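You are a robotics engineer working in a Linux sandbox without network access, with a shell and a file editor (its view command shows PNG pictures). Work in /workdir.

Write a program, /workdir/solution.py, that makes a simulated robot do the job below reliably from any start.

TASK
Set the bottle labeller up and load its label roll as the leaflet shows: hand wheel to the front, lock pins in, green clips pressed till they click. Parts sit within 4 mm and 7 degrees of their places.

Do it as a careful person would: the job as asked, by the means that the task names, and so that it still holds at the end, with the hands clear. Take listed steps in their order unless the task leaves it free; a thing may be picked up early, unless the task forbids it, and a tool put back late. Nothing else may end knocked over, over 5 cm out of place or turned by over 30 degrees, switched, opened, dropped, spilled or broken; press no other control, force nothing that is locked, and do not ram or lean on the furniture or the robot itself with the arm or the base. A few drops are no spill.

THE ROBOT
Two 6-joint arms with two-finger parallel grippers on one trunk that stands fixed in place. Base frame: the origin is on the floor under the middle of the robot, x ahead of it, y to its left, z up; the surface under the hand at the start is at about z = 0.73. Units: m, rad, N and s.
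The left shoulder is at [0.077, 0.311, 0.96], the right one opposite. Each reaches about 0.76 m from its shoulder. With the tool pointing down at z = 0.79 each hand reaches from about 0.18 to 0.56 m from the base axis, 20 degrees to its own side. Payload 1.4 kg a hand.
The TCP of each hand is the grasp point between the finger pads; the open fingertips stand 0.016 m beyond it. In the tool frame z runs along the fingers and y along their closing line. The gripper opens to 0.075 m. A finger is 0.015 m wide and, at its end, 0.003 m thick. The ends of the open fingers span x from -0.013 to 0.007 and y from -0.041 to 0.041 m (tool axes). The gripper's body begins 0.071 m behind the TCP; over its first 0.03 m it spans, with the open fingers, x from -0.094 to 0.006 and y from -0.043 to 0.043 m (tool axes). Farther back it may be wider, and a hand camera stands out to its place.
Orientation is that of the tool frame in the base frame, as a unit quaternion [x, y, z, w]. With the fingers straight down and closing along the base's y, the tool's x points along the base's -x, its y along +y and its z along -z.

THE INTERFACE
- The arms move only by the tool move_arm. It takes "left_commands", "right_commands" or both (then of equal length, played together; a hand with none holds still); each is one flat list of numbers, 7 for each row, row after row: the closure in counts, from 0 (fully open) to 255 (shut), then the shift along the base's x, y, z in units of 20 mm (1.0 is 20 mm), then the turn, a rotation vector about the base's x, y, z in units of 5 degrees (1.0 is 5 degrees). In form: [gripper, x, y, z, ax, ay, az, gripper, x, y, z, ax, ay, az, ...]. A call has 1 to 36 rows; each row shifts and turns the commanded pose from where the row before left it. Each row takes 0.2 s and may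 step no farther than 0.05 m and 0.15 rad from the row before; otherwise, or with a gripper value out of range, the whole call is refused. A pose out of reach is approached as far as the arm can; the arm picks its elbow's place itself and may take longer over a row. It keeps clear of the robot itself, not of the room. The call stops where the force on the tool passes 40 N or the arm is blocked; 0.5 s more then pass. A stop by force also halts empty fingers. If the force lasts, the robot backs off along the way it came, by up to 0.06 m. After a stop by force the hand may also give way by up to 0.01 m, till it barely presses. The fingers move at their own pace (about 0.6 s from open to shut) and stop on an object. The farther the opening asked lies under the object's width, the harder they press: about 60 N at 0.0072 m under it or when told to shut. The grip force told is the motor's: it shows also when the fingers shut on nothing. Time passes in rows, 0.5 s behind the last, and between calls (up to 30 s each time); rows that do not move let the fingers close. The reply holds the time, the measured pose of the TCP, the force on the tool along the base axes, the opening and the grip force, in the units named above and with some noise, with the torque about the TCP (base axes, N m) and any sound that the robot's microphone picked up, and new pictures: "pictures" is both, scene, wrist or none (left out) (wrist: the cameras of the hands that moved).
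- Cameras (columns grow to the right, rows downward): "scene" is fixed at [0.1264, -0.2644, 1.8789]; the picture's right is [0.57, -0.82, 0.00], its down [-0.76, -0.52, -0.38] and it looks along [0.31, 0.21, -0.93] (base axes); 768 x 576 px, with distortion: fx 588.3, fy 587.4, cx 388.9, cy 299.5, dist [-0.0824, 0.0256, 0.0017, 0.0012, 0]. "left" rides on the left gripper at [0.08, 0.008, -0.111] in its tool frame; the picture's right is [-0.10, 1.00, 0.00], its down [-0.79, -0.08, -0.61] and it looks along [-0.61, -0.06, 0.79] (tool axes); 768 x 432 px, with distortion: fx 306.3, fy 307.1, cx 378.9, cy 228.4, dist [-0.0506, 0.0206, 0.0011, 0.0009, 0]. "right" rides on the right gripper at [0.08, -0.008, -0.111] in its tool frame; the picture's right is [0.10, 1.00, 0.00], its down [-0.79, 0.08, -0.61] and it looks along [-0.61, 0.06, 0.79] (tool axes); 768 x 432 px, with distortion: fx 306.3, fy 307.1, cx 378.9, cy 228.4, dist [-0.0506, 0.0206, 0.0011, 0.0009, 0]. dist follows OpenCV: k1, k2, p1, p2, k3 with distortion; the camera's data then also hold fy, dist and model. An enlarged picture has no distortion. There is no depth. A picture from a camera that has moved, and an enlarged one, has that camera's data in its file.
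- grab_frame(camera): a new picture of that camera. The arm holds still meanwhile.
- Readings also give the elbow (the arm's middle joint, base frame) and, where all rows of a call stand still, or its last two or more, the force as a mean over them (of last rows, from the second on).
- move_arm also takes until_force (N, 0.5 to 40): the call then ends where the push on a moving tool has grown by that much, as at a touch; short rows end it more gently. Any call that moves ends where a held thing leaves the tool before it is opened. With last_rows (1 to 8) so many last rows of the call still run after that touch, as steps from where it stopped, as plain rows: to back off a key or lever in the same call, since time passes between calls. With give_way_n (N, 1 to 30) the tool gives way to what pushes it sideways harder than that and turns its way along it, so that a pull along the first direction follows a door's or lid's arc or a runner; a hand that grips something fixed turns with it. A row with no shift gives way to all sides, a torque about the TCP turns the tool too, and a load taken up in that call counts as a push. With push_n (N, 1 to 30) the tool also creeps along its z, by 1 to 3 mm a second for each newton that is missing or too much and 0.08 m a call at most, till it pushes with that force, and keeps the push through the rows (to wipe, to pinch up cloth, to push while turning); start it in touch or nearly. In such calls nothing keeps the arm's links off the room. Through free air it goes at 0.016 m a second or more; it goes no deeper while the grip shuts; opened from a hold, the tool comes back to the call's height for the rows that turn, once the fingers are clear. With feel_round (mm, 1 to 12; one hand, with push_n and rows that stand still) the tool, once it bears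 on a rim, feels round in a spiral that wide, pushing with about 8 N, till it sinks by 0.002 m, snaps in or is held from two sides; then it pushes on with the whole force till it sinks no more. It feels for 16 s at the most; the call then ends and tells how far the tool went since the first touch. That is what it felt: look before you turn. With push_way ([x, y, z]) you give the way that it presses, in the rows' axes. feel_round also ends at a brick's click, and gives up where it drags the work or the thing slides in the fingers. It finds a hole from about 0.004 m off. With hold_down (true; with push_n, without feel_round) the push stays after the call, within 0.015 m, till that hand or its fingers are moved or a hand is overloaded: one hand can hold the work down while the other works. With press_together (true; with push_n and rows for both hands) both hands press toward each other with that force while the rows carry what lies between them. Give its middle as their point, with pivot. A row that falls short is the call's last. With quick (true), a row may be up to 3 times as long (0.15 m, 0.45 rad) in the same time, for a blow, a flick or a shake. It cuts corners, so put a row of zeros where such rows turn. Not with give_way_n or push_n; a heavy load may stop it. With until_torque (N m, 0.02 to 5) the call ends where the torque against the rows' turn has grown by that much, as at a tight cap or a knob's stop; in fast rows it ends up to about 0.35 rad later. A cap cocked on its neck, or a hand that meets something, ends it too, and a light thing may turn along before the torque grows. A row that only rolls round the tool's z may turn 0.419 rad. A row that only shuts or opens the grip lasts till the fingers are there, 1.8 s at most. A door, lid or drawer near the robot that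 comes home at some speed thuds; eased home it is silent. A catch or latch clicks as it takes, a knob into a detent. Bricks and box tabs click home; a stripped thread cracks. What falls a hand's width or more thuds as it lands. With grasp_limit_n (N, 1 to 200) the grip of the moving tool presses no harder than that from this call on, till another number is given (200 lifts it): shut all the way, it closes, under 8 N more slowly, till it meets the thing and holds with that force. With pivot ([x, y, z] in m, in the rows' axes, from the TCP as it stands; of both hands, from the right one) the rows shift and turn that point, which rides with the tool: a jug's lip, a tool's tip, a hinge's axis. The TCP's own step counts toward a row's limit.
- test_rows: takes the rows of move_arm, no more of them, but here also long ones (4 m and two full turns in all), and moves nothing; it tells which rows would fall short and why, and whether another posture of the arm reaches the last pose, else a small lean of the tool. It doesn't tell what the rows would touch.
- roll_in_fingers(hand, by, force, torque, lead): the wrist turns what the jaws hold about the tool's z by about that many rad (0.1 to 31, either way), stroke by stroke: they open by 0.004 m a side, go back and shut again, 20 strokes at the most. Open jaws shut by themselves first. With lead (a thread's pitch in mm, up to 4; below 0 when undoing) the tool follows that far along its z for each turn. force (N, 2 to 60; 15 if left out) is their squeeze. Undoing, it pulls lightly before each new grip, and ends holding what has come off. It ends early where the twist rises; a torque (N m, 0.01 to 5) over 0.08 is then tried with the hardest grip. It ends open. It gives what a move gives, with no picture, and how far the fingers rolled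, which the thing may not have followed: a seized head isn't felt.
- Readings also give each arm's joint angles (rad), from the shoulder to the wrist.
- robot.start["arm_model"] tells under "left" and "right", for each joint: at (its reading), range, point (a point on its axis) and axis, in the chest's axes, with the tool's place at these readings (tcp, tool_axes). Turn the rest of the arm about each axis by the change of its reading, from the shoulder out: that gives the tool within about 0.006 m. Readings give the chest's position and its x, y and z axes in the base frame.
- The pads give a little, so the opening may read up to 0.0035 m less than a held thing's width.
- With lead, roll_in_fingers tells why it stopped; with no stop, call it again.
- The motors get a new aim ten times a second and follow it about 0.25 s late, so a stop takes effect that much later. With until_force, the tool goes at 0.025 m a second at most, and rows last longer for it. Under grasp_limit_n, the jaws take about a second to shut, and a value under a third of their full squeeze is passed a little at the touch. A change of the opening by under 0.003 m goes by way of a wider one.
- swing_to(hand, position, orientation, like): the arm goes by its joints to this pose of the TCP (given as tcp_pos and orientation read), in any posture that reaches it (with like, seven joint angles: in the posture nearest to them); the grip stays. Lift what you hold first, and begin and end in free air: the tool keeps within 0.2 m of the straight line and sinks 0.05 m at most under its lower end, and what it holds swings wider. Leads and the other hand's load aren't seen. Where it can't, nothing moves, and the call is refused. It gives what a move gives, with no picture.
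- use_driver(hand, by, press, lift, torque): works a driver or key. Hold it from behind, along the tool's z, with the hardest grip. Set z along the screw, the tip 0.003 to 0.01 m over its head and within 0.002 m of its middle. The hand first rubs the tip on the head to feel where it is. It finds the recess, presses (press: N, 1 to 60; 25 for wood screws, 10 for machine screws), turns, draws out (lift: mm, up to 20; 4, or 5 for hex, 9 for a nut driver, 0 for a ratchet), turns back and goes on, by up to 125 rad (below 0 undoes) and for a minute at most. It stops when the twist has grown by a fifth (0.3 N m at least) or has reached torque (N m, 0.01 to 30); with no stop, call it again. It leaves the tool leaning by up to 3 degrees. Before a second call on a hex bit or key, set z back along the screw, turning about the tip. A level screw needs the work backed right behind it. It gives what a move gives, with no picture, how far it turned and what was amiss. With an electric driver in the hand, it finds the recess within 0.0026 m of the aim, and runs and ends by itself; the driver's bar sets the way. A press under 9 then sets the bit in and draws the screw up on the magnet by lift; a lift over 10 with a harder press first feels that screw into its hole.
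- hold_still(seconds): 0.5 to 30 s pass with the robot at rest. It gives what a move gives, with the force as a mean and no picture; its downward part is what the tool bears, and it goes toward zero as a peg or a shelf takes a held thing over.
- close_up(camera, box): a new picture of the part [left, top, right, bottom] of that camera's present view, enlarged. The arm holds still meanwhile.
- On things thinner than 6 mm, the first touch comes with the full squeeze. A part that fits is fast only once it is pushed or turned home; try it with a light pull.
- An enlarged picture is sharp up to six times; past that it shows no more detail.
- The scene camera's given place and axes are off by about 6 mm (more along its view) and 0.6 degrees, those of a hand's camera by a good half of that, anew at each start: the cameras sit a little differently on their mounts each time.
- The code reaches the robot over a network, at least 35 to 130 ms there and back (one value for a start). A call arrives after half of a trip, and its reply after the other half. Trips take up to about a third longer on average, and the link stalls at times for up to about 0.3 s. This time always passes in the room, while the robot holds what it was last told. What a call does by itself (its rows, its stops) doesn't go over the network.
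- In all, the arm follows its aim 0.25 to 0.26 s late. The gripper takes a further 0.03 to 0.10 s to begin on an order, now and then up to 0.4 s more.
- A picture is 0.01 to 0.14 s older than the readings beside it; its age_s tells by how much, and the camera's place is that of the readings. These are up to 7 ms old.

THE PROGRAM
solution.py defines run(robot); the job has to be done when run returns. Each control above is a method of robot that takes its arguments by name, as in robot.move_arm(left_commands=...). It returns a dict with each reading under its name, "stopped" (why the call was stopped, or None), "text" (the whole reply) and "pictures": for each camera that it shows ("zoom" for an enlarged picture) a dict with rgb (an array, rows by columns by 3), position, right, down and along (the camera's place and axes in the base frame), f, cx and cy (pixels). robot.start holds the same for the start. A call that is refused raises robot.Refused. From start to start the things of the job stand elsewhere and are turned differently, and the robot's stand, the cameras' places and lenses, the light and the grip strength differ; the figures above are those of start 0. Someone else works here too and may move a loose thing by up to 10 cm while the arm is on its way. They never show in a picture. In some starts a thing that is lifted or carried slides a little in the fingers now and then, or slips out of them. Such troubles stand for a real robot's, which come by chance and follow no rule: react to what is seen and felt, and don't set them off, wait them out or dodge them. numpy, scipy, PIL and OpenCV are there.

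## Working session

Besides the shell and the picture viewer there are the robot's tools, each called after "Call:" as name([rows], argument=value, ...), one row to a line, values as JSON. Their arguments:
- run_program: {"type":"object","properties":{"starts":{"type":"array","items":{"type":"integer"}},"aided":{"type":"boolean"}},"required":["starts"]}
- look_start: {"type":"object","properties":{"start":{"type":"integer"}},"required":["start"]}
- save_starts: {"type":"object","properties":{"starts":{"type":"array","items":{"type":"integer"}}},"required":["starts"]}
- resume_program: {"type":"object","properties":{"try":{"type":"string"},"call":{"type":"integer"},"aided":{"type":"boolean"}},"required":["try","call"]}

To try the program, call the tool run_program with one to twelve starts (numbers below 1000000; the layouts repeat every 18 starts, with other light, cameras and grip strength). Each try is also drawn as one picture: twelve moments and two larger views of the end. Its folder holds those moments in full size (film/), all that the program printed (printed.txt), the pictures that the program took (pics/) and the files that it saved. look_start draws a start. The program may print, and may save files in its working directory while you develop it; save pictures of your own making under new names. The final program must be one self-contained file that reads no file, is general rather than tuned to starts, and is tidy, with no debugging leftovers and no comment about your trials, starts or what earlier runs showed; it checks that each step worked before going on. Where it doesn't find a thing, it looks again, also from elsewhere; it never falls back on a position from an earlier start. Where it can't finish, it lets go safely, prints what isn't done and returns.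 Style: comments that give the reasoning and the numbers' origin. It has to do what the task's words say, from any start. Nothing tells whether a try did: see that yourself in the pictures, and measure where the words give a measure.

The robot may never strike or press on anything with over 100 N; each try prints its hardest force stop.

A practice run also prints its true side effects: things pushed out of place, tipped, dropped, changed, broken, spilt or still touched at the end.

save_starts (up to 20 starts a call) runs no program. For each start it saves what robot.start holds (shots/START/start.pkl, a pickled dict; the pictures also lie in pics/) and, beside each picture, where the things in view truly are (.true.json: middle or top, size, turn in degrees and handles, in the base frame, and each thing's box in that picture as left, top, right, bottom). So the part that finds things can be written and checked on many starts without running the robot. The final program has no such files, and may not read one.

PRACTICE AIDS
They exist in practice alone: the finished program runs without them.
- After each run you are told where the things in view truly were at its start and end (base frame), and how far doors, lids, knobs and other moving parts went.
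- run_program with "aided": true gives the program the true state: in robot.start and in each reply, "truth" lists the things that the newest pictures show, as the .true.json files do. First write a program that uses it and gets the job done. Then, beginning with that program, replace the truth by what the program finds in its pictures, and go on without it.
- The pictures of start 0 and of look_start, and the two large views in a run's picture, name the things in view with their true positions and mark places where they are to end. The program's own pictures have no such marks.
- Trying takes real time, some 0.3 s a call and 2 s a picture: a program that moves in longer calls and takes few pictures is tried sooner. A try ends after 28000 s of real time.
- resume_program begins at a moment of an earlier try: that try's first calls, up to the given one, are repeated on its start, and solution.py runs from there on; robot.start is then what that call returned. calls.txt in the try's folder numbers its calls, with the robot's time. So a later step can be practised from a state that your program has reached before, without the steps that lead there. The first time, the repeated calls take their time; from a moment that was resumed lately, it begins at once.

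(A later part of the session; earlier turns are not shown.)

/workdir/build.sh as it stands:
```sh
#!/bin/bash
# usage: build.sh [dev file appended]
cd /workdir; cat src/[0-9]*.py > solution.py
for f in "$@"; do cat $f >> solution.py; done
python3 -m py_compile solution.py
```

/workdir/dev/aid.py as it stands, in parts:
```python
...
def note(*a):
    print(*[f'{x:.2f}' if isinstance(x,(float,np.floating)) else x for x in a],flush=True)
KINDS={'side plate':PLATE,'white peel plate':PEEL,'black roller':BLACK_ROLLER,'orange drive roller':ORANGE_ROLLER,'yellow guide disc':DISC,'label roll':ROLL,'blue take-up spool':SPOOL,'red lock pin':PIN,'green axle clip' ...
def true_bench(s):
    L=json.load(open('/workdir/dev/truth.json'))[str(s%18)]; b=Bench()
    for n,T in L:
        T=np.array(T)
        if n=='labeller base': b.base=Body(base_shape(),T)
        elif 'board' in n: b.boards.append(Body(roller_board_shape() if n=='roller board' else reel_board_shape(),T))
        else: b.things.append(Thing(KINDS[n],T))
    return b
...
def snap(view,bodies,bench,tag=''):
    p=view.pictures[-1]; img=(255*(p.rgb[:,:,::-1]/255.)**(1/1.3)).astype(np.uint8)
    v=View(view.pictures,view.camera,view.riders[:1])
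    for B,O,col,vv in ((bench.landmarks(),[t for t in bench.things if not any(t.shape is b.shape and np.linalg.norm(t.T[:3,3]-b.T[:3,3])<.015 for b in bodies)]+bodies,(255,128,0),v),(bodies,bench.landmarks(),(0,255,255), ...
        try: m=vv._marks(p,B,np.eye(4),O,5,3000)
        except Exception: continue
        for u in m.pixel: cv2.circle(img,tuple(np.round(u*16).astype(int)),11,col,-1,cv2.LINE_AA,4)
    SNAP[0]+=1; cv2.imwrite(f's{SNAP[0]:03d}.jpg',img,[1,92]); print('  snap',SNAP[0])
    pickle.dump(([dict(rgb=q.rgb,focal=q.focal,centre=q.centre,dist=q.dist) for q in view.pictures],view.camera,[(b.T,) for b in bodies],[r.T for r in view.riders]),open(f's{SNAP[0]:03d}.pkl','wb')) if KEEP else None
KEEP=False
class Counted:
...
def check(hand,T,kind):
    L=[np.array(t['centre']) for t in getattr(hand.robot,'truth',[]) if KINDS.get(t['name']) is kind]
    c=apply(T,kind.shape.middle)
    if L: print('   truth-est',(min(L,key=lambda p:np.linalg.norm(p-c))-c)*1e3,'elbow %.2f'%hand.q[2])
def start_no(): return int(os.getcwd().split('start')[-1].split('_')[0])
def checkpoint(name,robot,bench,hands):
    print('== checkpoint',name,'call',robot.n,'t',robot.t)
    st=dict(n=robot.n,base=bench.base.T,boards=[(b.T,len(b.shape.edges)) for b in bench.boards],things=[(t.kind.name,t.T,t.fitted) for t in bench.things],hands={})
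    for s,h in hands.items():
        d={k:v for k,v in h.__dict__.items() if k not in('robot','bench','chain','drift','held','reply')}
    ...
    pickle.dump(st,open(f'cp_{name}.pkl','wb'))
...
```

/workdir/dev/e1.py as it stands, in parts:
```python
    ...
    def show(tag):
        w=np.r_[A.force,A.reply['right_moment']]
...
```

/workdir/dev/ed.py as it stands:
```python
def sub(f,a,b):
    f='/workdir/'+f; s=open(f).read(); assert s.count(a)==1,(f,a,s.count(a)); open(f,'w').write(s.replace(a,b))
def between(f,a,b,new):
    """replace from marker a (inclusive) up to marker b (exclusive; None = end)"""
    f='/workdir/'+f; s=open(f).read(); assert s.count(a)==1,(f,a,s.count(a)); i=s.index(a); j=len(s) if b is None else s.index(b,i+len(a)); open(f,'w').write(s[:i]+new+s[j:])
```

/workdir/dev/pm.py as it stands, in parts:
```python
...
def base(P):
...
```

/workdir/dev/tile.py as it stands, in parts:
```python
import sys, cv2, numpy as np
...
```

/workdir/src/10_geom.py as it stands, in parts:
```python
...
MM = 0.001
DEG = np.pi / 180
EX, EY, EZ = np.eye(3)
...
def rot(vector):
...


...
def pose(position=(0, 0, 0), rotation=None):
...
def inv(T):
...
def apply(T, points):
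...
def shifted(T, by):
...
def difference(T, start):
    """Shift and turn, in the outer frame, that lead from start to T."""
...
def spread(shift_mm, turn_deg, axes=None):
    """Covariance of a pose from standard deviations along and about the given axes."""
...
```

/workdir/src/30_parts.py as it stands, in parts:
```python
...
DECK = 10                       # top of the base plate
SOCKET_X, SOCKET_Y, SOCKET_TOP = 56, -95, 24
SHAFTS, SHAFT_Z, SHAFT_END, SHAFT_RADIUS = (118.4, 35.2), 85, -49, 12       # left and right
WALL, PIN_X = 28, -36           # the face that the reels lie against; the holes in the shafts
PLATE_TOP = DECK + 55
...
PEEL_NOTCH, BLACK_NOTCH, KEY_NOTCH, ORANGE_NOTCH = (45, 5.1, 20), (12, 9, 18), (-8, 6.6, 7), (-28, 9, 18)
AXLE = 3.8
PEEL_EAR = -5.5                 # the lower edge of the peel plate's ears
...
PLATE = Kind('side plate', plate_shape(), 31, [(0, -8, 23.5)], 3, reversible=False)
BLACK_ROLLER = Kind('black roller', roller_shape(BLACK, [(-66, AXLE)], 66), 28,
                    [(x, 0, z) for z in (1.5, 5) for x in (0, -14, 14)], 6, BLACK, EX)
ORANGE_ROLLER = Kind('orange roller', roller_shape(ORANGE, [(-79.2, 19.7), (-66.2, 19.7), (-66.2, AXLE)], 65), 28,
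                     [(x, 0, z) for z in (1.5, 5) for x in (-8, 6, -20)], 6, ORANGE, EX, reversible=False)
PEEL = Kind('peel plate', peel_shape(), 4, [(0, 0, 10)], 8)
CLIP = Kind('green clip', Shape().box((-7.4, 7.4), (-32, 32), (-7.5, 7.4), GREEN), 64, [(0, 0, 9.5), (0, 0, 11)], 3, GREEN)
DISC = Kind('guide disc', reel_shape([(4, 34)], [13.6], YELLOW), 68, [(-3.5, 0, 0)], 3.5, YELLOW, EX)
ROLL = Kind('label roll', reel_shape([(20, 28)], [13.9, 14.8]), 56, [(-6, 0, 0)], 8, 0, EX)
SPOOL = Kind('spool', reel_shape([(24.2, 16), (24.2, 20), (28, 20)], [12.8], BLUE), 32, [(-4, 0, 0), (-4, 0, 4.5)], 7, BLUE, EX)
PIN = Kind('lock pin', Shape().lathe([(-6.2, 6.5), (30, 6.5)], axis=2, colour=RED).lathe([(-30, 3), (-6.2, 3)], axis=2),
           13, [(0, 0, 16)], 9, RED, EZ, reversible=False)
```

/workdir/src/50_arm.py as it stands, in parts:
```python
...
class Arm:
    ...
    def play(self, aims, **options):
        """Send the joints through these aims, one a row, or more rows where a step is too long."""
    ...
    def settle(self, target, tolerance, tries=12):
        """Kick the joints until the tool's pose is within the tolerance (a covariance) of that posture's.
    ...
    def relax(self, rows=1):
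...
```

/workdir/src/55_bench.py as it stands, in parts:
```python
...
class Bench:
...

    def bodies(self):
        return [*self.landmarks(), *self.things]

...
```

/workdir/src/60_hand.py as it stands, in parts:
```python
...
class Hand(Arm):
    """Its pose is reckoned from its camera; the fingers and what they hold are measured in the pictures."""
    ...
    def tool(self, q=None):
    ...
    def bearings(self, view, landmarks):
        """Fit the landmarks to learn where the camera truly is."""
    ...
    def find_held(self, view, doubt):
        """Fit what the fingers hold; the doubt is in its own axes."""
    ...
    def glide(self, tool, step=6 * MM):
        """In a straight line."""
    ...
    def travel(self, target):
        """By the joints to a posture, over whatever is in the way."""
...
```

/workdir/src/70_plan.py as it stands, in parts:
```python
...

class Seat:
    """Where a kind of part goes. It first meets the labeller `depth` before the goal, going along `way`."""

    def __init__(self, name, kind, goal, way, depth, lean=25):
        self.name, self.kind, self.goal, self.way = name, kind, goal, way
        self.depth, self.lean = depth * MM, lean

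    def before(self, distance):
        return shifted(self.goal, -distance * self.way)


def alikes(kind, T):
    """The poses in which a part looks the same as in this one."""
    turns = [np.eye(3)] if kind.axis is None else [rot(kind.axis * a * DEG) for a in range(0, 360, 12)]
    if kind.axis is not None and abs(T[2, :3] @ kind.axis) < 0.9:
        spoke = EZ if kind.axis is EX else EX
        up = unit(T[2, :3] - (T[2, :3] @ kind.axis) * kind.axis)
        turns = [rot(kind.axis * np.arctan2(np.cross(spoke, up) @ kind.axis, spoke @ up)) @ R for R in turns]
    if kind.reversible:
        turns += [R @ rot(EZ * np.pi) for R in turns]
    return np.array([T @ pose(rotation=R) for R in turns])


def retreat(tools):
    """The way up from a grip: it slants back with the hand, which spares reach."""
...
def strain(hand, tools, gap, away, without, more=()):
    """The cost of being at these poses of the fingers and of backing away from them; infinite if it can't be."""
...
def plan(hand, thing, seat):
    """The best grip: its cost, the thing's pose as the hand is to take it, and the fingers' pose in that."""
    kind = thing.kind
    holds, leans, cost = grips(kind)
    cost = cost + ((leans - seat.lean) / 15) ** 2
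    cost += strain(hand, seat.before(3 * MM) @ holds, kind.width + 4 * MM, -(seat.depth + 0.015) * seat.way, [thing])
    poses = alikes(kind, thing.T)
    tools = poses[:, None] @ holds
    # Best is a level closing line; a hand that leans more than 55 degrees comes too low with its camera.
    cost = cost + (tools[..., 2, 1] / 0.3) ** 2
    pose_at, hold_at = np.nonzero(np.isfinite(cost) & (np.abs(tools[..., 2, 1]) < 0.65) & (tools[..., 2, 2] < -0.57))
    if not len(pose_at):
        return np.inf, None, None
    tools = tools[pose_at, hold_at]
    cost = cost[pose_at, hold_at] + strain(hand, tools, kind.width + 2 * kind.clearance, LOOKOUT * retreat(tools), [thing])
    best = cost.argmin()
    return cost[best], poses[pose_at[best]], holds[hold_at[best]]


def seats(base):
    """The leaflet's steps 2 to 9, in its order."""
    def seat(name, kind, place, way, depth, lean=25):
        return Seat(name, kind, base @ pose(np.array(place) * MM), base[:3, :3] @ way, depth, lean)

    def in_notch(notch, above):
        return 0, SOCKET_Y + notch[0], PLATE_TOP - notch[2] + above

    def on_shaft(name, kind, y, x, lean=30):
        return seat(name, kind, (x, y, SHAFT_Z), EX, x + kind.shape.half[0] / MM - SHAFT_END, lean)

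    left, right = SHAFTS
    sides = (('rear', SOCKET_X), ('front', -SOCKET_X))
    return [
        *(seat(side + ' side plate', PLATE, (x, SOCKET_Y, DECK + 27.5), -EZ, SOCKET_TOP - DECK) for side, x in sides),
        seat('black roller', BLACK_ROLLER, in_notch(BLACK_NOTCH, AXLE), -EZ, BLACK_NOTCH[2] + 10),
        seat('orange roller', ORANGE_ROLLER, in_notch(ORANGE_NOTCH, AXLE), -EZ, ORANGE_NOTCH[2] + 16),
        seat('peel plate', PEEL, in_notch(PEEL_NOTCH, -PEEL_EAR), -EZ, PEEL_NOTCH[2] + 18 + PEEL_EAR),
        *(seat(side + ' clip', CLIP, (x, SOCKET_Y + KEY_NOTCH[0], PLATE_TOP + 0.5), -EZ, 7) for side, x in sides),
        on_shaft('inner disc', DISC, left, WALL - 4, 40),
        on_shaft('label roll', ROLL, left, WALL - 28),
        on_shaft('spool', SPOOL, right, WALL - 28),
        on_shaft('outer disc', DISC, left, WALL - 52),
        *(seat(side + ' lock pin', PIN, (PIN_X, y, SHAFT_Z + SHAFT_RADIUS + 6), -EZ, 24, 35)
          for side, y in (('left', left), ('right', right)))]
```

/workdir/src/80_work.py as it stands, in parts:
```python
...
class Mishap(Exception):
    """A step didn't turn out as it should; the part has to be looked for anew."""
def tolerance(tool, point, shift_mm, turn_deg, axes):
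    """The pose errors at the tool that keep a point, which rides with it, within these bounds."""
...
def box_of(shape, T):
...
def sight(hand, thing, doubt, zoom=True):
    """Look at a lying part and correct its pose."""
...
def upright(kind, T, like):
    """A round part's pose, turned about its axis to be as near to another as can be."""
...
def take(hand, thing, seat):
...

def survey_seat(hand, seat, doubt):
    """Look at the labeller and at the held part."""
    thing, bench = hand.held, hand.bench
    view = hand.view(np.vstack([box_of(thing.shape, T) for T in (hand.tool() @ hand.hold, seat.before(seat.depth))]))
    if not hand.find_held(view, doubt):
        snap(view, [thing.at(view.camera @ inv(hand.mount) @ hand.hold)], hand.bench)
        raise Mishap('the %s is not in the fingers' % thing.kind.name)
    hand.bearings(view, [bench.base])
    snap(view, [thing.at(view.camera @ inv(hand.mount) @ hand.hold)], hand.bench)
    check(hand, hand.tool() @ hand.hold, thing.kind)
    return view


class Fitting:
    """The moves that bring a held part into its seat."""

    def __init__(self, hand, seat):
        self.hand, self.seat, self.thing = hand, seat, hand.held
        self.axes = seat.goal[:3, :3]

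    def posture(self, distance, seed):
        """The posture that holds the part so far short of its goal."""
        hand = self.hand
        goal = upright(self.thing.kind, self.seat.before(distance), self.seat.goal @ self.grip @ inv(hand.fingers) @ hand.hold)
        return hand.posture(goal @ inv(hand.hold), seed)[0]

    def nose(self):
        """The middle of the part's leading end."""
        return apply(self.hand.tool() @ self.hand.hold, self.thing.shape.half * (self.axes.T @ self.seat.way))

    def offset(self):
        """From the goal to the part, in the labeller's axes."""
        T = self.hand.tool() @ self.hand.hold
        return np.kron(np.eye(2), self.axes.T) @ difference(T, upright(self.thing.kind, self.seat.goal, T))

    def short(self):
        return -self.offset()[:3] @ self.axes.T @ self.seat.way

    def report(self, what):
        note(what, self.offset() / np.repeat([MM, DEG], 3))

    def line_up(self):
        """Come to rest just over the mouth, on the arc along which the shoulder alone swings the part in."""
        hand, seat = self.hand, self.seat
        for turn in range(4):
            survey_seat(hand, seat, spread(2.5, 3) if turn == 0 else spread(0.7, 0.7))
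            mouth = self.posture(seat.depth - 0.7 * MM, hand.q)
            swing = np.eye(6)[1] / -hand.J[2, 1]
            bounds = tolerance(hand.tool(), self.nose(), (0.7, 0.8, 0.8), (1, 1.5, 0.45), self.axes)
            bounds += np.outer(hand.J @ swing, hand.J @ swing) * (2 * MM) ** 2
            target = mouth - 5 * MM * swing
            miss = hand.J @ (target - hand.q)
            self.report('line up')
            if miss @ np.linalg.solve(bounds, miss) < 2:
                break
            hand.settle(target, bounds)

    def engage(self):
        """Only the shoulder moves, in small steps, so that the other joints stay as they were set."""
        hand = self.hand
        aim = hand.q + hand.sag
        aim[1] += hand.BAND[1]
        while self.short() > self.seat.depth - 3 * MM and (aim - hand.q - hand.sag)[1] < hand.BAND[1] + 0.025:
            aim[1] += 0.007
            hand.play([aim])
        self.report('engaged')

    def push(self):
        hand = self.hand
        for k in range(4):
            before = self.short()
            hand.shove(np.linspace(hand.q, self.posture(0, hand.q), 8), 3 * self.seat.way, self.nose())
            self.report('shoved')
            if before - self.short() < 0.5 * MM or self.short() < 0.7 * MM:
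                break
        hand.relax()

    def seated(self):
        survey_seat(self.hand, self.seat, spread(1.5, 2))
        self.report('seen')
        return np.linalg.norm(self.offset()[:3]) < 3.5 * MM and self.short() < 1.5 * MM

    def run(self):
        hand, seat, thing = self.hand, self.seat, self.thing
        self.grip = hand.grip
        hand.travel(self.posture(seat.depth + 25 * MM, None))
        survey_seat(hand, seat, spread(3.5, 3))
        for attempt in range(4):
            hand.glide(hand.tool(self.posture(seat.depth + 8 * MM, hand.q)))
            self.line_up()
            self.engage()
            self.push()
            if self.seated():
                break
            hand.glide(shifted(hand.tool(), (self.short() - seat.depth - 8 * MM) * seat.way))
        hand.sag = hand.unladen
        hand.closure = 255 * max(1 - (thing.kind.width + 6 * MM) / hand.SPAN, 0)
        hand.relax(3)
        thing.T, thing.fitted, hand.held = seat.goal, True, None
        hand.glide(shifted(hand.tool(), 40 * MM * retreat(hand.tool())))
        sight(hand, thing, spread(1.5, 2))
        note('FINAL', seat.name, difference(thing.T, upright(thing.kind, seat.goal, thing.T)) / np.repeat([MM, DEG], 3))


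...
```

```bash
cd /workdir; PYTHONPATH=dev python3 - <<'E'
from ed import *
between('src/70_plan.py',"class Seat:","def alikes",'''class Seat:
    """Where a part goes, and how it gets there. A stage of the way is how far the part is short of its
    goal (mm), how far behind it (mm), and how far its front is tipped up (degrees)."""

    def __init__(self, name, kind, goal, way, clear, stages, lean):
        self.name, self.kind, self.goal, self.way, self.lean = name, kind, goal, way, lean
        self.clear = (clear, *stages[0][1:])        # from here on, nothing can touch
        self.mouth, self.stages = stages[0], stages[1:]

    def at(self, short, behind=0, tip=0):
        return shifted(self.goal @ pose(behind * MM * EX, rot(tip * DEG * EY)), -short * MM * self.way)


''')
sub('src/70_plan.py',"""    cost += strain(hand, seat.before(3 * MM) @ holds, kind.width + 4 * MM, -(seat.depth + 0.015) * seat.way, [thing])
""","""    cost += strain(hand, seat.at(3) @ holds, kind.width + 4 * MM, -(seat.clear[0] + 10) * MM * seat.way, [thing])
""")
between('src/70_plan.py',"def seats(base):",None,'''def seats(base):
    """The leaflet's steps 2 to 9, in its order."""
    def seat(name, kind, place, way, clear, stages, lean=28):
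        return Seat(name, kind, base @ pose(np.array(place) * MM), base[:3, :3] @ way, clear, stages, lean)

    def in_notch(notch, above):
        return 0, SOCKET_Y + notch[0], PLATE_TOP - notch[2] + above

    def on_shaft(name, kind, y, x, lean=30):
        depth = x + kind.shape.half[0] / MM - SHAFT_END
        return seat(name, kind, (x, y, SHAFT_Z), EX, depth + 10, [(depth - 2, 0, 0)], lean)

    # Rollers and the peel plate have 1 to 2 mm of play between the side plates, and a clip has 0.5 mm on one.
    # So they go in tipped and too far back, and are drawn forward until they drop. The side plates rock
    # by 4 mm, which the stroke has to outdo.
    roller, peel, clip = [(21, 2, -4), (11, -4, -4)], [(29, 4, -5), (12, 4, -5), (5, -5, -4)], [(7, 3.5, 8), (5, -7, 8)]
    left, right = SHAFTS
    sides = (('rear', SOCKET_X), ('front', -SOCKET_X))
    return [
        *(seat(side + ' side plate', PLATE, (x, SOCKET_Y, DECK + 27.5), -EZ, 22, [(13.3, 0, 0)]) for side, x in sides),
        seat('black roller', BLACK_ROLLER, in_notch(BLACK_NOTCH, AXLE), -EZ, 36, roller, 25),
        seat('orange roller', ORANGE_ROLLER, in_notch(ORANGE_NOTCH, AXLE), -EZ, 42, roller, 25),
        seat('peel plate', PEEL, in_notch(PEEL_NOTCH, -PEEL_EAR), -EZ, 42, peel, 25),
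        *(seat(side + ' clip', CLIP, (x, SOCKET_Y + KEY_NOTCH[0], PLATE_TOP + 0.5), -EZ, 16, clip) for side, x in sides),
        on_shaft('inner disc', DISC, left, WALL - 4, 40),
        on_shaft('label roll', ROLL, left, WALL - 28),
        on_shaft('spool', SPOOL, right, WALL - 28),
        on_shaft('outer disc', DISC, left, WALL - 52),
        *(seat(side + ' lock pin', PIN, (PIN_X, y, SHAFT_Z + SHAFT_RADIUS + 6), -EZ, 33, [(23, 0, 0)], 35)
          for side, y in (('left', left), ('right', right)))]
''')
between('src/80_work.py',"def survey_seat(hand, seat, doubt):",None,'''class Fitting:
    """The moves that bring a held part into its seat."""

    def __init__(self, hand, seat):
        self.hand, self.seat, self.thing = hand, seat, hand.held
        self.axes = seat.goal[:3, :3]
        self.upright = abs(seat.way[2]) > 0.9

    def posture(self, stage, seed):
        """The posture that holds the part at this stage."""
        hand, T = self.hand, self.seat.at(*stage)
        T = upright(self.thing.kind, T, T @ hand.grip @ inv(hand.fingers) @ hand.hold)
        return hand.posture(T @ inv(hand.hold), seed)[0]

    def nose(self):
        """The middle of the part's leading end."""
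        return apply(self.hand.tool() @ self.hand.hold, self.thing.shape.half * (self.axes.T @ self.seat.way))

    def offset(self):
        """From the goal to the part, in the labeller's axes."""
        T = self.hand.tool() @ self.hand.hold
        return np.kron(np.eye(2), self.axes.T) @ difference(T, upright(self.thing.kind, self.seat.goal, T))

    def short(self):
        return -self.offset()[:3] @ self.axes.T @ self.seat.way / MM

    def report(self, what):
        note(what, self.offset() / np.repeat([MM, DEG], 3))

    def look(self, doubt):
        """At the labeller and at the held part."""
        hand, thing, bench = self.hand, self.thing, self.hand.bench
        view = hand.view(np.vstack([box_of(thing.shape, T) for T in (hand.tool() @ hand.hold, self.seat.at(*self.seat.mouth))]))
        if not hand.find_held(view, doubt):
            snap(view, [thing.at(view.camera @ inv(hand.mount) @ hand.hold)], hand.bench)
            raise Mishap('the %s is not in the fingers' % thing.kind.name)
        hand.bearings(view, bench.labeller())
        snap(view, [thing.at(view.camera @ inv(hand.mount) @ hand.hold)], hand.bench)
        check(hand, hand.tool() @ hand.hold, thing.kind)

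    def line_up(self):
        """Come to rest just before the mouth. If the way is down, then on the arc along which the shoulder
        alone swings the part in."""
        hand, seat = self.hand, self.seat
        for turn in range(4):
            self.look(spread(2.5, 3) if turn == 0 else spread(0.7, 0.7))
            if self.upright:
                swing = np.eye(6)[1] / -hand.J[2, 1]
                bounds = tolerance(hand.tool(), self.nose(), (0.7, 0.8, 0.8), (1, 1.5, 0.45), self.axes)
                bounds += np.outer(hand.J @ swing, hand.J @ swing) * (2 * MM) ** 2
                target = self.posture(seat.mouth, hand.q) - 5 * MM * swing
            else:
                bounds = tolerance(hand.tool(), self.nose(), (2.5, 1.2, 1.2), (3, 1.2, 1), self.axes)
                target = self.posture((seat.mouth[0] + 5, 0, 0), hand.q)
            miss = hand.J @ (target - hand.q)
            self.report('line up')
            if miss @ np.linalg.solve(bounds, miss) < 2:
                break
            hand.settle(target, bounds)

    def engage(self):
        """Only the shoulder moves, in small steps, so that the other joints stay as they were set."""
        hand = self.hand
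        aim = hand.q + hand.sag
        aim[1] += hand.BAND[1]
        while self.short() > self.seat.mouth[0] - 2.5 and (aim - hand.q - hand.sag)[1] < hand.BAND[1] + 0.025:
            aim[1] += 0.007
            hand.play([aim])
        self.report('engaged')

    def shove(self, stage, force):
        hand = self.hand
        end = self.posture(stage, hand.q)
        rows = max(int(np.linalg.norm(hand.J[:3] @ (end - hand.q)) / (3 * MM)), 8)
        hand.shove(np.linspace(hand.q, end, rows), force * self.seat.way, self.nose())
        self.report('shoved')

    def push(self):
        for stage in self.seat.stages:
            self.shove(stage, 1)
        for _ in range(4):
            before = self.short()
            self.shove((0, 0, 0), 3)
            if before - self.short() < 0.5 or self.short() < 0.7:
                break
        self.hand.relax()

    def seated(self):
        self.look(spread(1.5, 3))
        self.report('seen')
        return np.linalg.norm(self.offset()[:3]) < 4 * MM and self.short() < 2

    def run(self):
        hand, seat, thing = self.hand, self.seat, self.thing
        hand.travel(self.posture((seat.clear[0] + 15, *seat.clear[1:]), None))
        self.look(spread(3.5, 3))
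        for attempt in range(3):
            hand.glide(hand.tool(self.posture(seat.clear, hand.q)))
            self.line_up()
            if self.upright:
                self.engage()
            self.push()
            if self.seated():
                break
            if attempt < 2:
                hand.glide(shifted(hand.tool(), (self.short() - seat.clear[0]) * MM * seat.way))
        hand.sag = hand.unladen
        hand.closure = 255 * max(1 - (thing.kind.width + 6 * MM) / hand.SPAN, 0)
        hand.relax(3)
        thing.T, thing.fitted, hand.held = seat.goal, True, None
        hand.glide(shifted(hand.tool(), 40 * MM * retreat(hand.tool())))
        sight(hand, thing, spread(2.5, 3))
        note('FINAL', seat.name, difference(thing.T, upright(thing.kind, seat.goal, thing.T)) / np.repeat([MM, DEG], 3))
        thing.T = seat.goal


def put(hand, seat):
    Fitting(hand, seat).run()
''')
sub('src/55_bench.py',"""    def bodies(self):""","""    def labeller(self):
        return [self.base, *(thing for thing in self.things if thing.fitted and thing.kind is PLATE)]

    def bodies(self):""")
sub('dev/aid.py',"KEEP=False","KEEP=True")
sub('dev/aid.py',"[(b.T,) for b in bodies],[r.T for r in view.riders])","[(b.T,) for b in bodies],[r.T for r in view.riders],[(t.kind.name,t.T,t.fitted) for t in bench.things],bench.base.T,view.riders[0].shape.half[1] if view.riders else None,[k.name for k in KINDS.values() if bodies and k.shape is bodies[0].shape])")
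E
cat > dev/e2.py <<'E'
def run(robot):
    s=start_no(); robot=Counted(robot); b=true_bench(s)
    H={s:Hand(robot,s,b) for s in ('left','right')}
    S=seats(b.base.T)
    for k in (range(7) if s<18 else range(7,13)):
        h=H['right' if k<7 else 'left']
        th=min([x for x in b.things if x.kind is S[k].kind and not x.fitted],key=lambda x:x.T[0,3])
        take(h,th,S[k]); checkpoint('t%d'%k,robot,b,H)
        put(h,S[k]); checkpoint('p%d'%k,robot,b,H)
    print('\n'*1500)
_run=run
def run(robot):
    try: _run(robot)
    except Exception:
        import traceback; traceback.print_exc(file=sys.stdout); print('\n'*1500)
E
cat > dev/show.sh <<'E'
#!/bin/bash
# show.sh run [grep-out-pattern]
grep -v -E "^(held|bearings|  snap|fingers|   truth|close in|sight|$2\$)" /workdir/runs/$1/printed.txt | sed -e 's/  */ /g; s/\[ /[/g'
E
chmod +x dev/show.sh; ./build.sh dev/aid.py dev/e2.py
```

```text
(no output)
```

Call:
run_program(starts=[1,18], aided=true)

```text
start 1: the program ran to its end; ended at 249 s after 212 calls; force stops 0; side effects: lb drive is still touched; picture: runs/017_start1/film.png
truly, at the start (base frame, m): yellow guide disc middle [0.389, 0.324, 0.772], turned -87.0 degrees; yellow guide disc middle [0.469, 0.327, 0.772], turned -87.0 degrees; label roll middle [0.489, 0.235, 0.767], turned -153.0 degrees; blue take-up spool middle [0.34, 0.108, 0.75], turned 167.0 degrees; red lock pin middle [0.578, 0.357, 0.77], turned -87.0 degrees; red lock pin middle [0.58, 0.302, 0.77], turned -87.0 degrees; side plate middle [0.55, -0.38, 0.765], turned -90.0 degrees; side plate middle [0.608, -0.38, 0.765], turned -90.0 degrees; orange drive roller middle [0.48, -0.45, 0.752], turned 155.0 degrees; black roller middle [0.351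, -0.05, 0.744], turned 19.0 degrees; white peel plate middle [0.43, -0.273, 0.756], turned -90.0 degrees; green axle clip middle [0.55, -0.277, 0.745], turned -90.0 degrees; green axle clip middle [0.614, -0.247, 0.745], turned 59.0 degrees; labeller base middle [0.52, -0.025, 0.782], turned -90.0 degrees; reel board middle [0.496, 0.278, 0.748], turned -87.0 degrees; roller board middle [0.49, -0.345, 0.74], turned -90.0 degrees
truly, at the end (base frame, m): yellow guide disc middle [0.389, 0.324, 0.772], turned -87.0 degrees; yellow guide disc middle [0.469, 0.327, 0.772], turned -87.0 degrees; label roll middle [0.489, 0.235, 0.767], turned -153.0 degrees; blue take-up spool middle [0.34, 0.108, 0.75], turned 167.0 degrees; red lock pin middle [0.578, 0.357, 0.77], turned -87.0 degrees; red lock pin middle [0.58, 0.302, 0.77], turned -87.0 degrees; side plate middle [0.577, -0.12, 0.768], turned -90.0 degrees; side plate middle [0.465, -0.12, 0.768], turned -90.0 degrees; orange drive roller middle [0.525, -0.147, 0.811], turned -89.0 degrees; black roller middle [0.522, -0.108, 0.781], turned -90.0 degrees; white peel plate middle [0.43, -0.273, 0.756], turned -90.0 degrees; green axle clip middle [0.55, -0.277, 0.745], turned -90.0 degrees; green axle clip middle [0.614, -0.247, 0.745], turned 58.0 degrees; labeller base middle [0.52, -0.025, 0.782], turned -90.0 degrees; roller board middle [0.49, -0.345, 0.74], turned -90.0 degrees; labeller leaflet middle [0.787, -0.364, 0.863], turned -84.0 degrees
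  0.  -4.8 -0.6]
held 0.78 770 [-0.  -0.   0.1  0.1 -0.  -0. ]
bearings 0.67 880 [-0.5  1.  -0.6  0.1  0.  -0.3]
  snap 36
   truth-est [ 5.4 -0.  -1.7] elbow 0.95
line up [-0.4 -0.  40.3  0.  -3.9 -0.5]
held 0.41 797 [ 0.5 -0.4  1.1 -0.   1.4 -0.4]
  snap 37
Traceback (most recent call last):
  File "solution.py", line 1370, in run
    try: _run(robot)
         ~~~~^^^^^^^
  File "solution.py", line 1366, in run
    put(h,S[k]); checkpoint('p%d'%k,robot,b,H)
    ~~~^^^^^^^^
  File "solution.py", line 1296, in put
    Fitting(hand, seat).run()
    ~~~~~~~~~~~~~~~~~~~~~~~^^
  File "solution.py", line 1277, in run
    self.line_up()
    ~~~~~~~~~~~~^^
  File "solution.py", line 1224, in line_up
    self.look(spread(2.5, 3) if turn == 0 else spread(0.7, 0.7))
    ~~~~~~~~~^^^^^^^^^^^^^^^^^^^^^^^^^^^^^^^^^^^^^^^^^^^^^^^^^^^
  File "solution.py", line 1214, in look
    raise Mishap('the %s is not in the fingers' % thing.kind.name)
<run_path>.Mishap: the orange roller is not in the fingers

start 18: the program ran to its end; ended at 393 s after 324 calls; force stops 0; side effects: none; picture: runs/017_start18/film.png
truly, at the start (base frame, m): yellow guide disc middle [0.345, 0.457, 0.772], turned -91.0 degrees; yellow guide disc middle [0.425, 0.456, 0.772], turned -91.0 degrees; label roll middle [0.363, 0.352, 0.766], turned -91.0 degrees; blue take-up spool middle [0.585, 0.304, 0.755], turned 19.0 degrees; red lock pin middle [0.535, 0.479, 0.77], turned -91.0 degrees; red lock pin middle [0.535, 0.424, 0.77], turned -91.0 degrees; side plate middle [0.5, -0.28, 0.765], turned -90.0 degrees; side plate middle [0.558, -0.28, 0.765], turned -90.0 degrees; orange drive roller middle [0.391, -0.275, 0.755], turned -85.0 degrees; black roller middle [0.392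, -0.386, 0.744], turned 110.0 degrees; white peel plate middle [0.38, -0.173, 0.756], turned -90.0 degrees; green axle clip middle [0.5, -0.177, 0.745], turned -90.0 degrees; green axle clip middle [0.558, -0.177, 0.745], turned -90.0 degrees; reel board middle [0.449, 0.406, 0.748], turned -91.0 degrees; roller board middle [0.44, -0.245, 0.74], turned -90.0 degrees; pink cleaning cloth middle [0.38, 0.673, 0.755]
truly, at the end (base frame, m): yellow guide disc middle [0.494, 0.193, 0.814], turned -90.0 degrees; yellow guide disc middle [0.446, 0.193, 0.814], turned -90.0 degrees; label roll middle [0.47, 0.193, 0.814], turned -90.0 degrees; blue take-up spool middle [0.47, 0.11, 0.814], turned 90.0 degrees; red lock pin middle [0.304, 0.195, 0.737], turned -91.0 degrees; red lock pin middle [0.533, 0.425, 0.77], turned -91.0 degrees; side plate middle [0.5, -0.28, 0.765], turned -90.0 degrees; side plate middle [0.558, -0.28, 0.765], turned -90.0 degrees; orange drive roller middle [0.391, -0.275, 0.755], turned -85.0 degrees; black roller middle [0.392, -0.386, 0.744], turned 110.0 degrees; white peel plate middle [0.38, -0.173, 0.756], turned -90.0 degrees; green axle clip middle [0.5, -0.177, 0.745], turned -90.0 degrees; green axle clip middle [0.558, -0.177, 0.745], turned -90.0 degrees; labeller base middle [0.47, 0.075, 0.782], turned -90.0 degrees; reel board middle [0.448, 0.405, 0.748], turned -91.0 degrees; roller board middle [0.44, -0.245, 0.74], turned -90.0 degrees
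-1.  -1.6 18.7  0.  -0.6 -0. ]
shoved [ 0.2 -0.6 18.5 -0.2 -0.8 -0. ]
held 0.96 154 [-0.2  0.   0.  -0.2 -0.6  0. ]
bearings 0.91 1139 [-0.1  0.   0.3 -0.  -0.1  0. ]
  snap 54
   truth-est [-9.  -0.2  2.7] elbow 2.16
seen [ 1.  -1.2 21.3 -0.3 -1.9 -0. ]
fingers 0.92 [-1.1  3.5 -0.9]
bearings 0.88 1370 [ 0.2  0.5 -0.3  0.   0.   0.1]
sight lock pin 0.30 193 [ 1.9 -5.9  2.6  3.2  0.4 -0. ]
  snap 55
Traceback (most recent call last):
  File "solution.py", line 1370, in run
    try: _run(robot)
         ~~~~^^^^^^^
  File "solution.py", line 1366, in run
    put(h,S[k]); checkpoint('p%d'%k,robot,b,H)
    ~~~^^^^^^^^
  File "solution.py", line 1296, in put
    Fitting(hand, seat).run()
    ~~~~~~~~~~~~~~~~~~~~~~~^^
  File "solution.py", line 1290, in run
    sight(hand, thing, spread(2.5, 3))
    ~~~~~^^^^^^^^^^^^^^^^^^^^^^^^^^^^^
  File "solution.py", line 1129, in sight
    raise Mishap('the %s is not where it was' % thing.kind.name)
<run_path>.Mishap: the lock pin is not where it was
```

```bash
cd /workdir; dev/show.sh 017_start1 "line up.*|" | tail -n +14;  dev/show.sh 017_start18
```

```text
seen [0.2 -0.6 0.1 0.2 -0.3 0.4]
FINAL front side plate [0.1 -0.3 0.1 0.1 -0.9 0.2]
== checkpoint p1 call 73 t 88.3
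plan 0.00 25.00
gap 27.20 55.00
== checkpoint t2 call 92 t 116.2
engaged [-0.1 -0.8 17.2 0. -2.7 0.1]
shoved [-3.7 1.7 5.1 0. -3.9 -0.2]
shoved [-0.9 -0.9 1. -0. -0. -0.2]
shoved [-1.9 -1. 1.2 -0. 0.1 -0.2]
seen [0.5 -0.6 -0.4 0. -0.7 -0.1]
FINAL black roller [-0.2 -1. -0.1 -0. -0.3 -0.2]
== checkpoint p2 call 120 t 149.1
plan 0.97 20.00
gap 27.40 55.10
== checkpoint t3 call 141 t 178.5
engaged [3.7 -0.2 24.7 0. -4.2 0. ]
shoved [2.9 1.8 23.4 0. -5.6 0. ]
shoved [4.3 -1.2 24.4 0. -1.7 -0.1]
seen [4.9 -1.3 25. 0. -4.7 -0.4]
engaged [2.7 0.3 25. 0. -4.1 0. ]
shoved [2.1 2.4 23.7 0. -5.8 0.2]
shoved [3.8 -0.7 24.8 0. -1.3 -0.1]
seen [2. -0.2 25. 0. -4.8 -0.6]
Traceback (most recent call last):
 File "solution.py", line 1370, in run
 try: _run(robot)
 ~~~~^^^^^^^
 File "solution.py", line 1366, in run
 put(h,S[k]); checkpoint('p%d'%k,robot,b,H)
 ~~~^^^^^^^^
 File "solution.py", line 1296, in put
 Fitting(hand, seat).run()
 ~~~~~~~~~~~~~~~~~~~~~~~^^
 File "solution.py", line 1277, in run
 self.line_up()
 ~~~~~~~~~~~~^^
 File "solution.py", line 1224, in line_up
 self.look(spread(2.5, 3) if turn == 0 else spread(0.7, 0.7))
 ~~~~~~~~~^^^^^^^^^^^^^^^^^^^^^^^^^^^^^^^^^^^^^^^^^^^^^^^^^^^
 File "solution.py", line 1214, in look
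 raise Mishap('the %s is not in the fingers' % thing.kind.name)
<run_path>.Mishap: the orange roller is not in the fingers
plan 0.28 45.00
gap 67.20 59.70
== checkpoint t7 call 17 t 22.2
line up [-85.3 0.6 0.5 -0. -0.1 -0.3]
line up [-80.6 -0.5 -0.3 -0. -1. -0.2]
shoved [-3.3 0.8 -0.6 -0. 0.3 -0.5]
shoved [-2.5 0.7 0.1 -0. 0.2 -0.5]
shoved [-2.6 0.8 0.1 -0. 0.2 -0.5]
seen [-5.9 -0.6 -0.8 0. -1.9 0.7]
line up [-88.1 -0.4 -2. -0. 1.2 -1. ]
line up [-79.9 -0.7 -0.2 -0. -0.4 -0.1]
shoved [-3.8 0.8 -1.3 -0. 0.6 -0.7]
shoved [-3.2 0.8 -0.5 -0. 0.5 -0.7]
shoved [-3.2 1. -0.7 -0. 0.5 -0.6]
seen [-5.2 -0.3 -0.9 -0. -0.8 -0.2]
line up [-89.5 1.2 -3.5 -0. 1.1 -0.9]
line up [-81.2 0.6 0.3 0. 0.2 -0. ]
shoved [-4.7 0.3 -0.9 -0. 0.2 -0.4]
shoved [-4.4 0.2 -0.4 -0. 0.2 -0.5]
seen [-5.7 -0.5 -0.7 0. -0.9 0.5]
FINAL inner disc [-5.1 -0. -0.2 -0. -1.6 -0.9]
== checkpoint p7 call 76 t 103.8
plan 0.00 30.00
gap 55.60 60.30
== checkpoint t8 call 88 t 122.6
line up [-80.1 -1. -0.7 -0. 0.5 -0.3]
line up [-71.4 1.8 0.5 -0. -0.5 0.2]
shoved [0.9 2. 0.5 0. -0.3 0.2]
seen [-0.6 0.3 1.6 -0. -0.4 0. ]
FINAL label roll [-0.8 0.2 0.5 -0. -1.4 0.1]
== checkpoint p8 call 114 t 151.6
plan 1.15 25.00
gap 31.20 60.00
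== checkpoint t9 call 128 t 173.9
line up [-88.9 -0.1 -0.6 -0. 0.2 -0.6]
line up [-79.3 1.5 0.7 0. -0.1 0.1]
line up [-80.1 0. 0.8 0. 0.2 0.2]
shoved [0.4 1. -0.5 -0. -0.4 0.1]
seen [0.4 -0. 0.3 -0. -0.2 -0.1]
FINAL spool [-0.1 -0.1 -0.5 0. 0.5 -0.1]
== checkpoint p9 call 170 t 221.4
plan 0.00 30.00
gap 66.80 60.10
== checkpoint t10 call 186 t 246.2
line up [-40. -1.5 -0.7 -0. -0.3 0. ]
line up [-33.6 0.7 1.1 -0. -0.8 0.1]
line up [-31.4 -0.1 -0.5 -0. -1.1 -0.1]
shoved [1.1 1.5 0.3 0. -0.3 0.2]
seen [-0.4 -0.4 0.7 -0. -0.5 -0.2]
FINAL outer disc [-0.3 -0.2 -0.6 -0. -0.5 -0.2]
== checkpoint p10 call 228 t 288.7
plan 0.78 30.00
gap 11.50 60.70
== checkpoint t11 call 244 t 312.9
line up [-0.1 -0. 34.4 -0.2 -0.1 -0. ]
line up [1.9 -0.7 29. -0.1 -0.1 -0. ]
engaged [-0.2 0.1 20. 0.3 1.2 0. ]
shoved [-0.6 -1.9 18.2 0.2 -0.5 0. ]
shoved [1.8 -0.1 18.5 -0. -1.1 -0. ]
seen [2.5 -0.9 21.2 -0.2 -3.4 -0. ]
line up [-1.4 -1.4 32.5 0.2 0.8 0. ]
line up [2.8 -0.4 28.2 -0.1 0.8 0. ]
engaged [0.7 -0.3 20. 0.2 2. 0. ]
shoved [0.3 -1.1 18.6 0. -0.4 -0. ]
shoved [1.7 -0.2 18.8 -0.1 -0.6 -0. ]
seen [2.1 -0.7 21.4 -0.2 -0.8 -0. ]
line up [-0.5 0.2 30.3 0. 0.6 0. ]
line up [2.8 -0.6 28.5 0. 0.1 0. ]
line up [1.3 -1.2 28. -0.2 0.6 -0. ]
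engaged [-0.6 -0.4 20.3 0.2 1.7 0. ]
shoved [-1. -1.6 18.7 0. -0.6 -0. ]
shoved [0.2 -0.6 18.5 -0.2 -0.8 -0. ]
seen [1. -1.2 21.3 -0.3 -1.9 -0. ]
Traceback (most recent call last):
 File "solution.py", line 1370, in run
 try: _run(robot)
 ~~~~^^^^^^^
 File "solution.py", line 1366, in run
 put(h,S[k]); checkpoint('p%d'%k,robot,b,H)
 ~~~^^^^^^^^
 File "solution.py", line 1296, in put
 Fitting(hand, seat).run()
 ~~~~~~~~~~~~~~~~~~~~~~~^^
 File "solution.py", line 1290, in run
 sight(hand, thing, spread(2.5, 3))
 ~~~~~^^^^^^^^^^^^^^^^^^^^^^^^^^^^^
 File "solution.py", line 1129, in sight
 raise Mishap('the %s is not where it was' % thing.kind.name)
<run_path>.Mishap: the lock pin is not where it was
```

```bash
cd /workdir/runs; awk '/checkpoint p10/,0' 017_start18/printed.txt | head -32;  awk '/checkpoint p2/,0' 017_start1/printed.txt | head -32 | grep -v fingers; python3 ../dev/tile.py /workdir/pics/t.png 2 1 1 017_start18/s04[236].jpg 017_start1/s02[79].jpg 017_start1/s033.jpg
```

```text
== checkpoint p10 call 228 t 288.7
plan 0.78 30.00
fingers 0.90 [-1.3  3.5 -0.4]
bearings 0.85 577 [ 0.8 -5.3  1.5 -0.1 -0.5  0.7]
sight lock pin 0.98 42 [ 2.8  0.1 -3.6  0.1  1.1 -0. ]
  snap 41
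fingers 0.96 [-1.1  3.5 -0.8]
bearings 0.77 1064 [ 0.9  1.  -0.8 -0.5 -0.1 -0.3]
sight lock pin 0.92 149 [ 0.8  0.3  0.6 -0.2 -1.   0. ]
  snap 42
close in True [ 1.   0.5 -2.8 -0.2  0.2 -0.3]
close in True [-0.5 -0.2  0.8 -0.1 -0.   0. ]
gap 11.50 60.70
held 0.91 153 [ 3.6 -0.4 -0.9  1.   2.9 -0. ]
  snap 43
== checkpoint t11 call 244 t 312.9
held 0.95 149 [ 0.6 -0.1 -0.4 -0.4  1.8  0. ]
bearings 0.88 1260 [-0.4 -0.5  0.1 -0.  -0.2 -0.3]
  snap 44
   truth-est [-8.6  0.6  3. ] elbow 2.04
held 0.95 155 [ 0.3  0.1 -0.2 -0.2  0.   0. ]
bearings 0.89 1212 [-0.1 -0.8 -0.5  0.1 -0.1 -0.1]
  snap 45
   truth-est [-8.9 -0.4  2.6] elbow 2.12
line up [-0.1 -0.  34.4 -0.2 -0.1 -0. ]
held 0.92 155 [ 0.1 -0.   0.1 -0.  -0.1 -0. ]
bearings 0.90 1161 [-0.1 -0.1 -0.1 -0.  -0.1 -0.1]
  snap 46
   truth-est [-8.9  0.3  3. ] elbow 2.12
line up [ 1.9 -0.7 29.  -0.1 -0.1 -0. ]
engaged [-0.2  0.1 20.   0.3  1.2  0. ]
shoved [-0.6 -1.9 18.2  0.2 -0.5  0. ]
== checkpoint p2 call 120 t 149.1
plan 0.97 20.00
bearings 0.89 719 [ 5.4 -5.4 -4.2 -0.2 -0.9  0.6]
sight orange roller 0.86 279 [ 1.2  3.   1.   2.2 -1.4 -0. ]
  snap 25
bearings 0.83 1769 [ 0.5 -0.1 -0.2 -0.3 -0.1  0.1]
sight orange roller 0.86 838 [-0.4 -0.3 -0.5 -0.3  0.1  0. ]
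  snap 26
close in True [ 0.1  0.4  5.  -0.2 -0.2 -0.1]
close in True [ 0.  -0.2 -0.7  0.1  0.1  0. ]
gap 27.40 55.10
held 0.81 735 [-1.7  0.1  0.8  0.  -0.2  0.2]
  snap 27
== checkpoint t3 call 141 t 178.5
held 0.80 758 [-0.1  0.  -1.5  0.2 -2.3 -0.1]
bearings 0.82 908 [ 0.3 -0.3  0.1 -0.1  0.  -0.5]
  snap 28
   truth-est [ 1.4 -0.5 -0.5] elbow 1.29
held 0.81 767 [-0.2  0.   0.1  0.   0.1 -0. ]
bearings 0.82 899 [-0.7  2.  -0.9 -0.2 -0.   0.2]
  snap 29
   truth-est [ 1.4 -0.1 -1.1] elbow 1.26
line up [-4.3  2.1 41.7  0.  -3.3  0.2]
held 0.82 764 [ 0. -0. -0.  0.  0. -0.]
bearings 0.75 854 [ 0.2 -1.7 -0.  -0.1 -0.4 -0.2]
  snap 30
   truth-est [ 1.6 -0.7 -0.6] elbow 1.25
line up [ 3.5 -0.3 25.3  0.  -4.3 -0.1]
held 0.82 769 [-0.  0.  0.  0. -0.  0.]
bearings 0.76 852 [-0.  -0.1 -0.1 -0.  -0.  -0. ]
```

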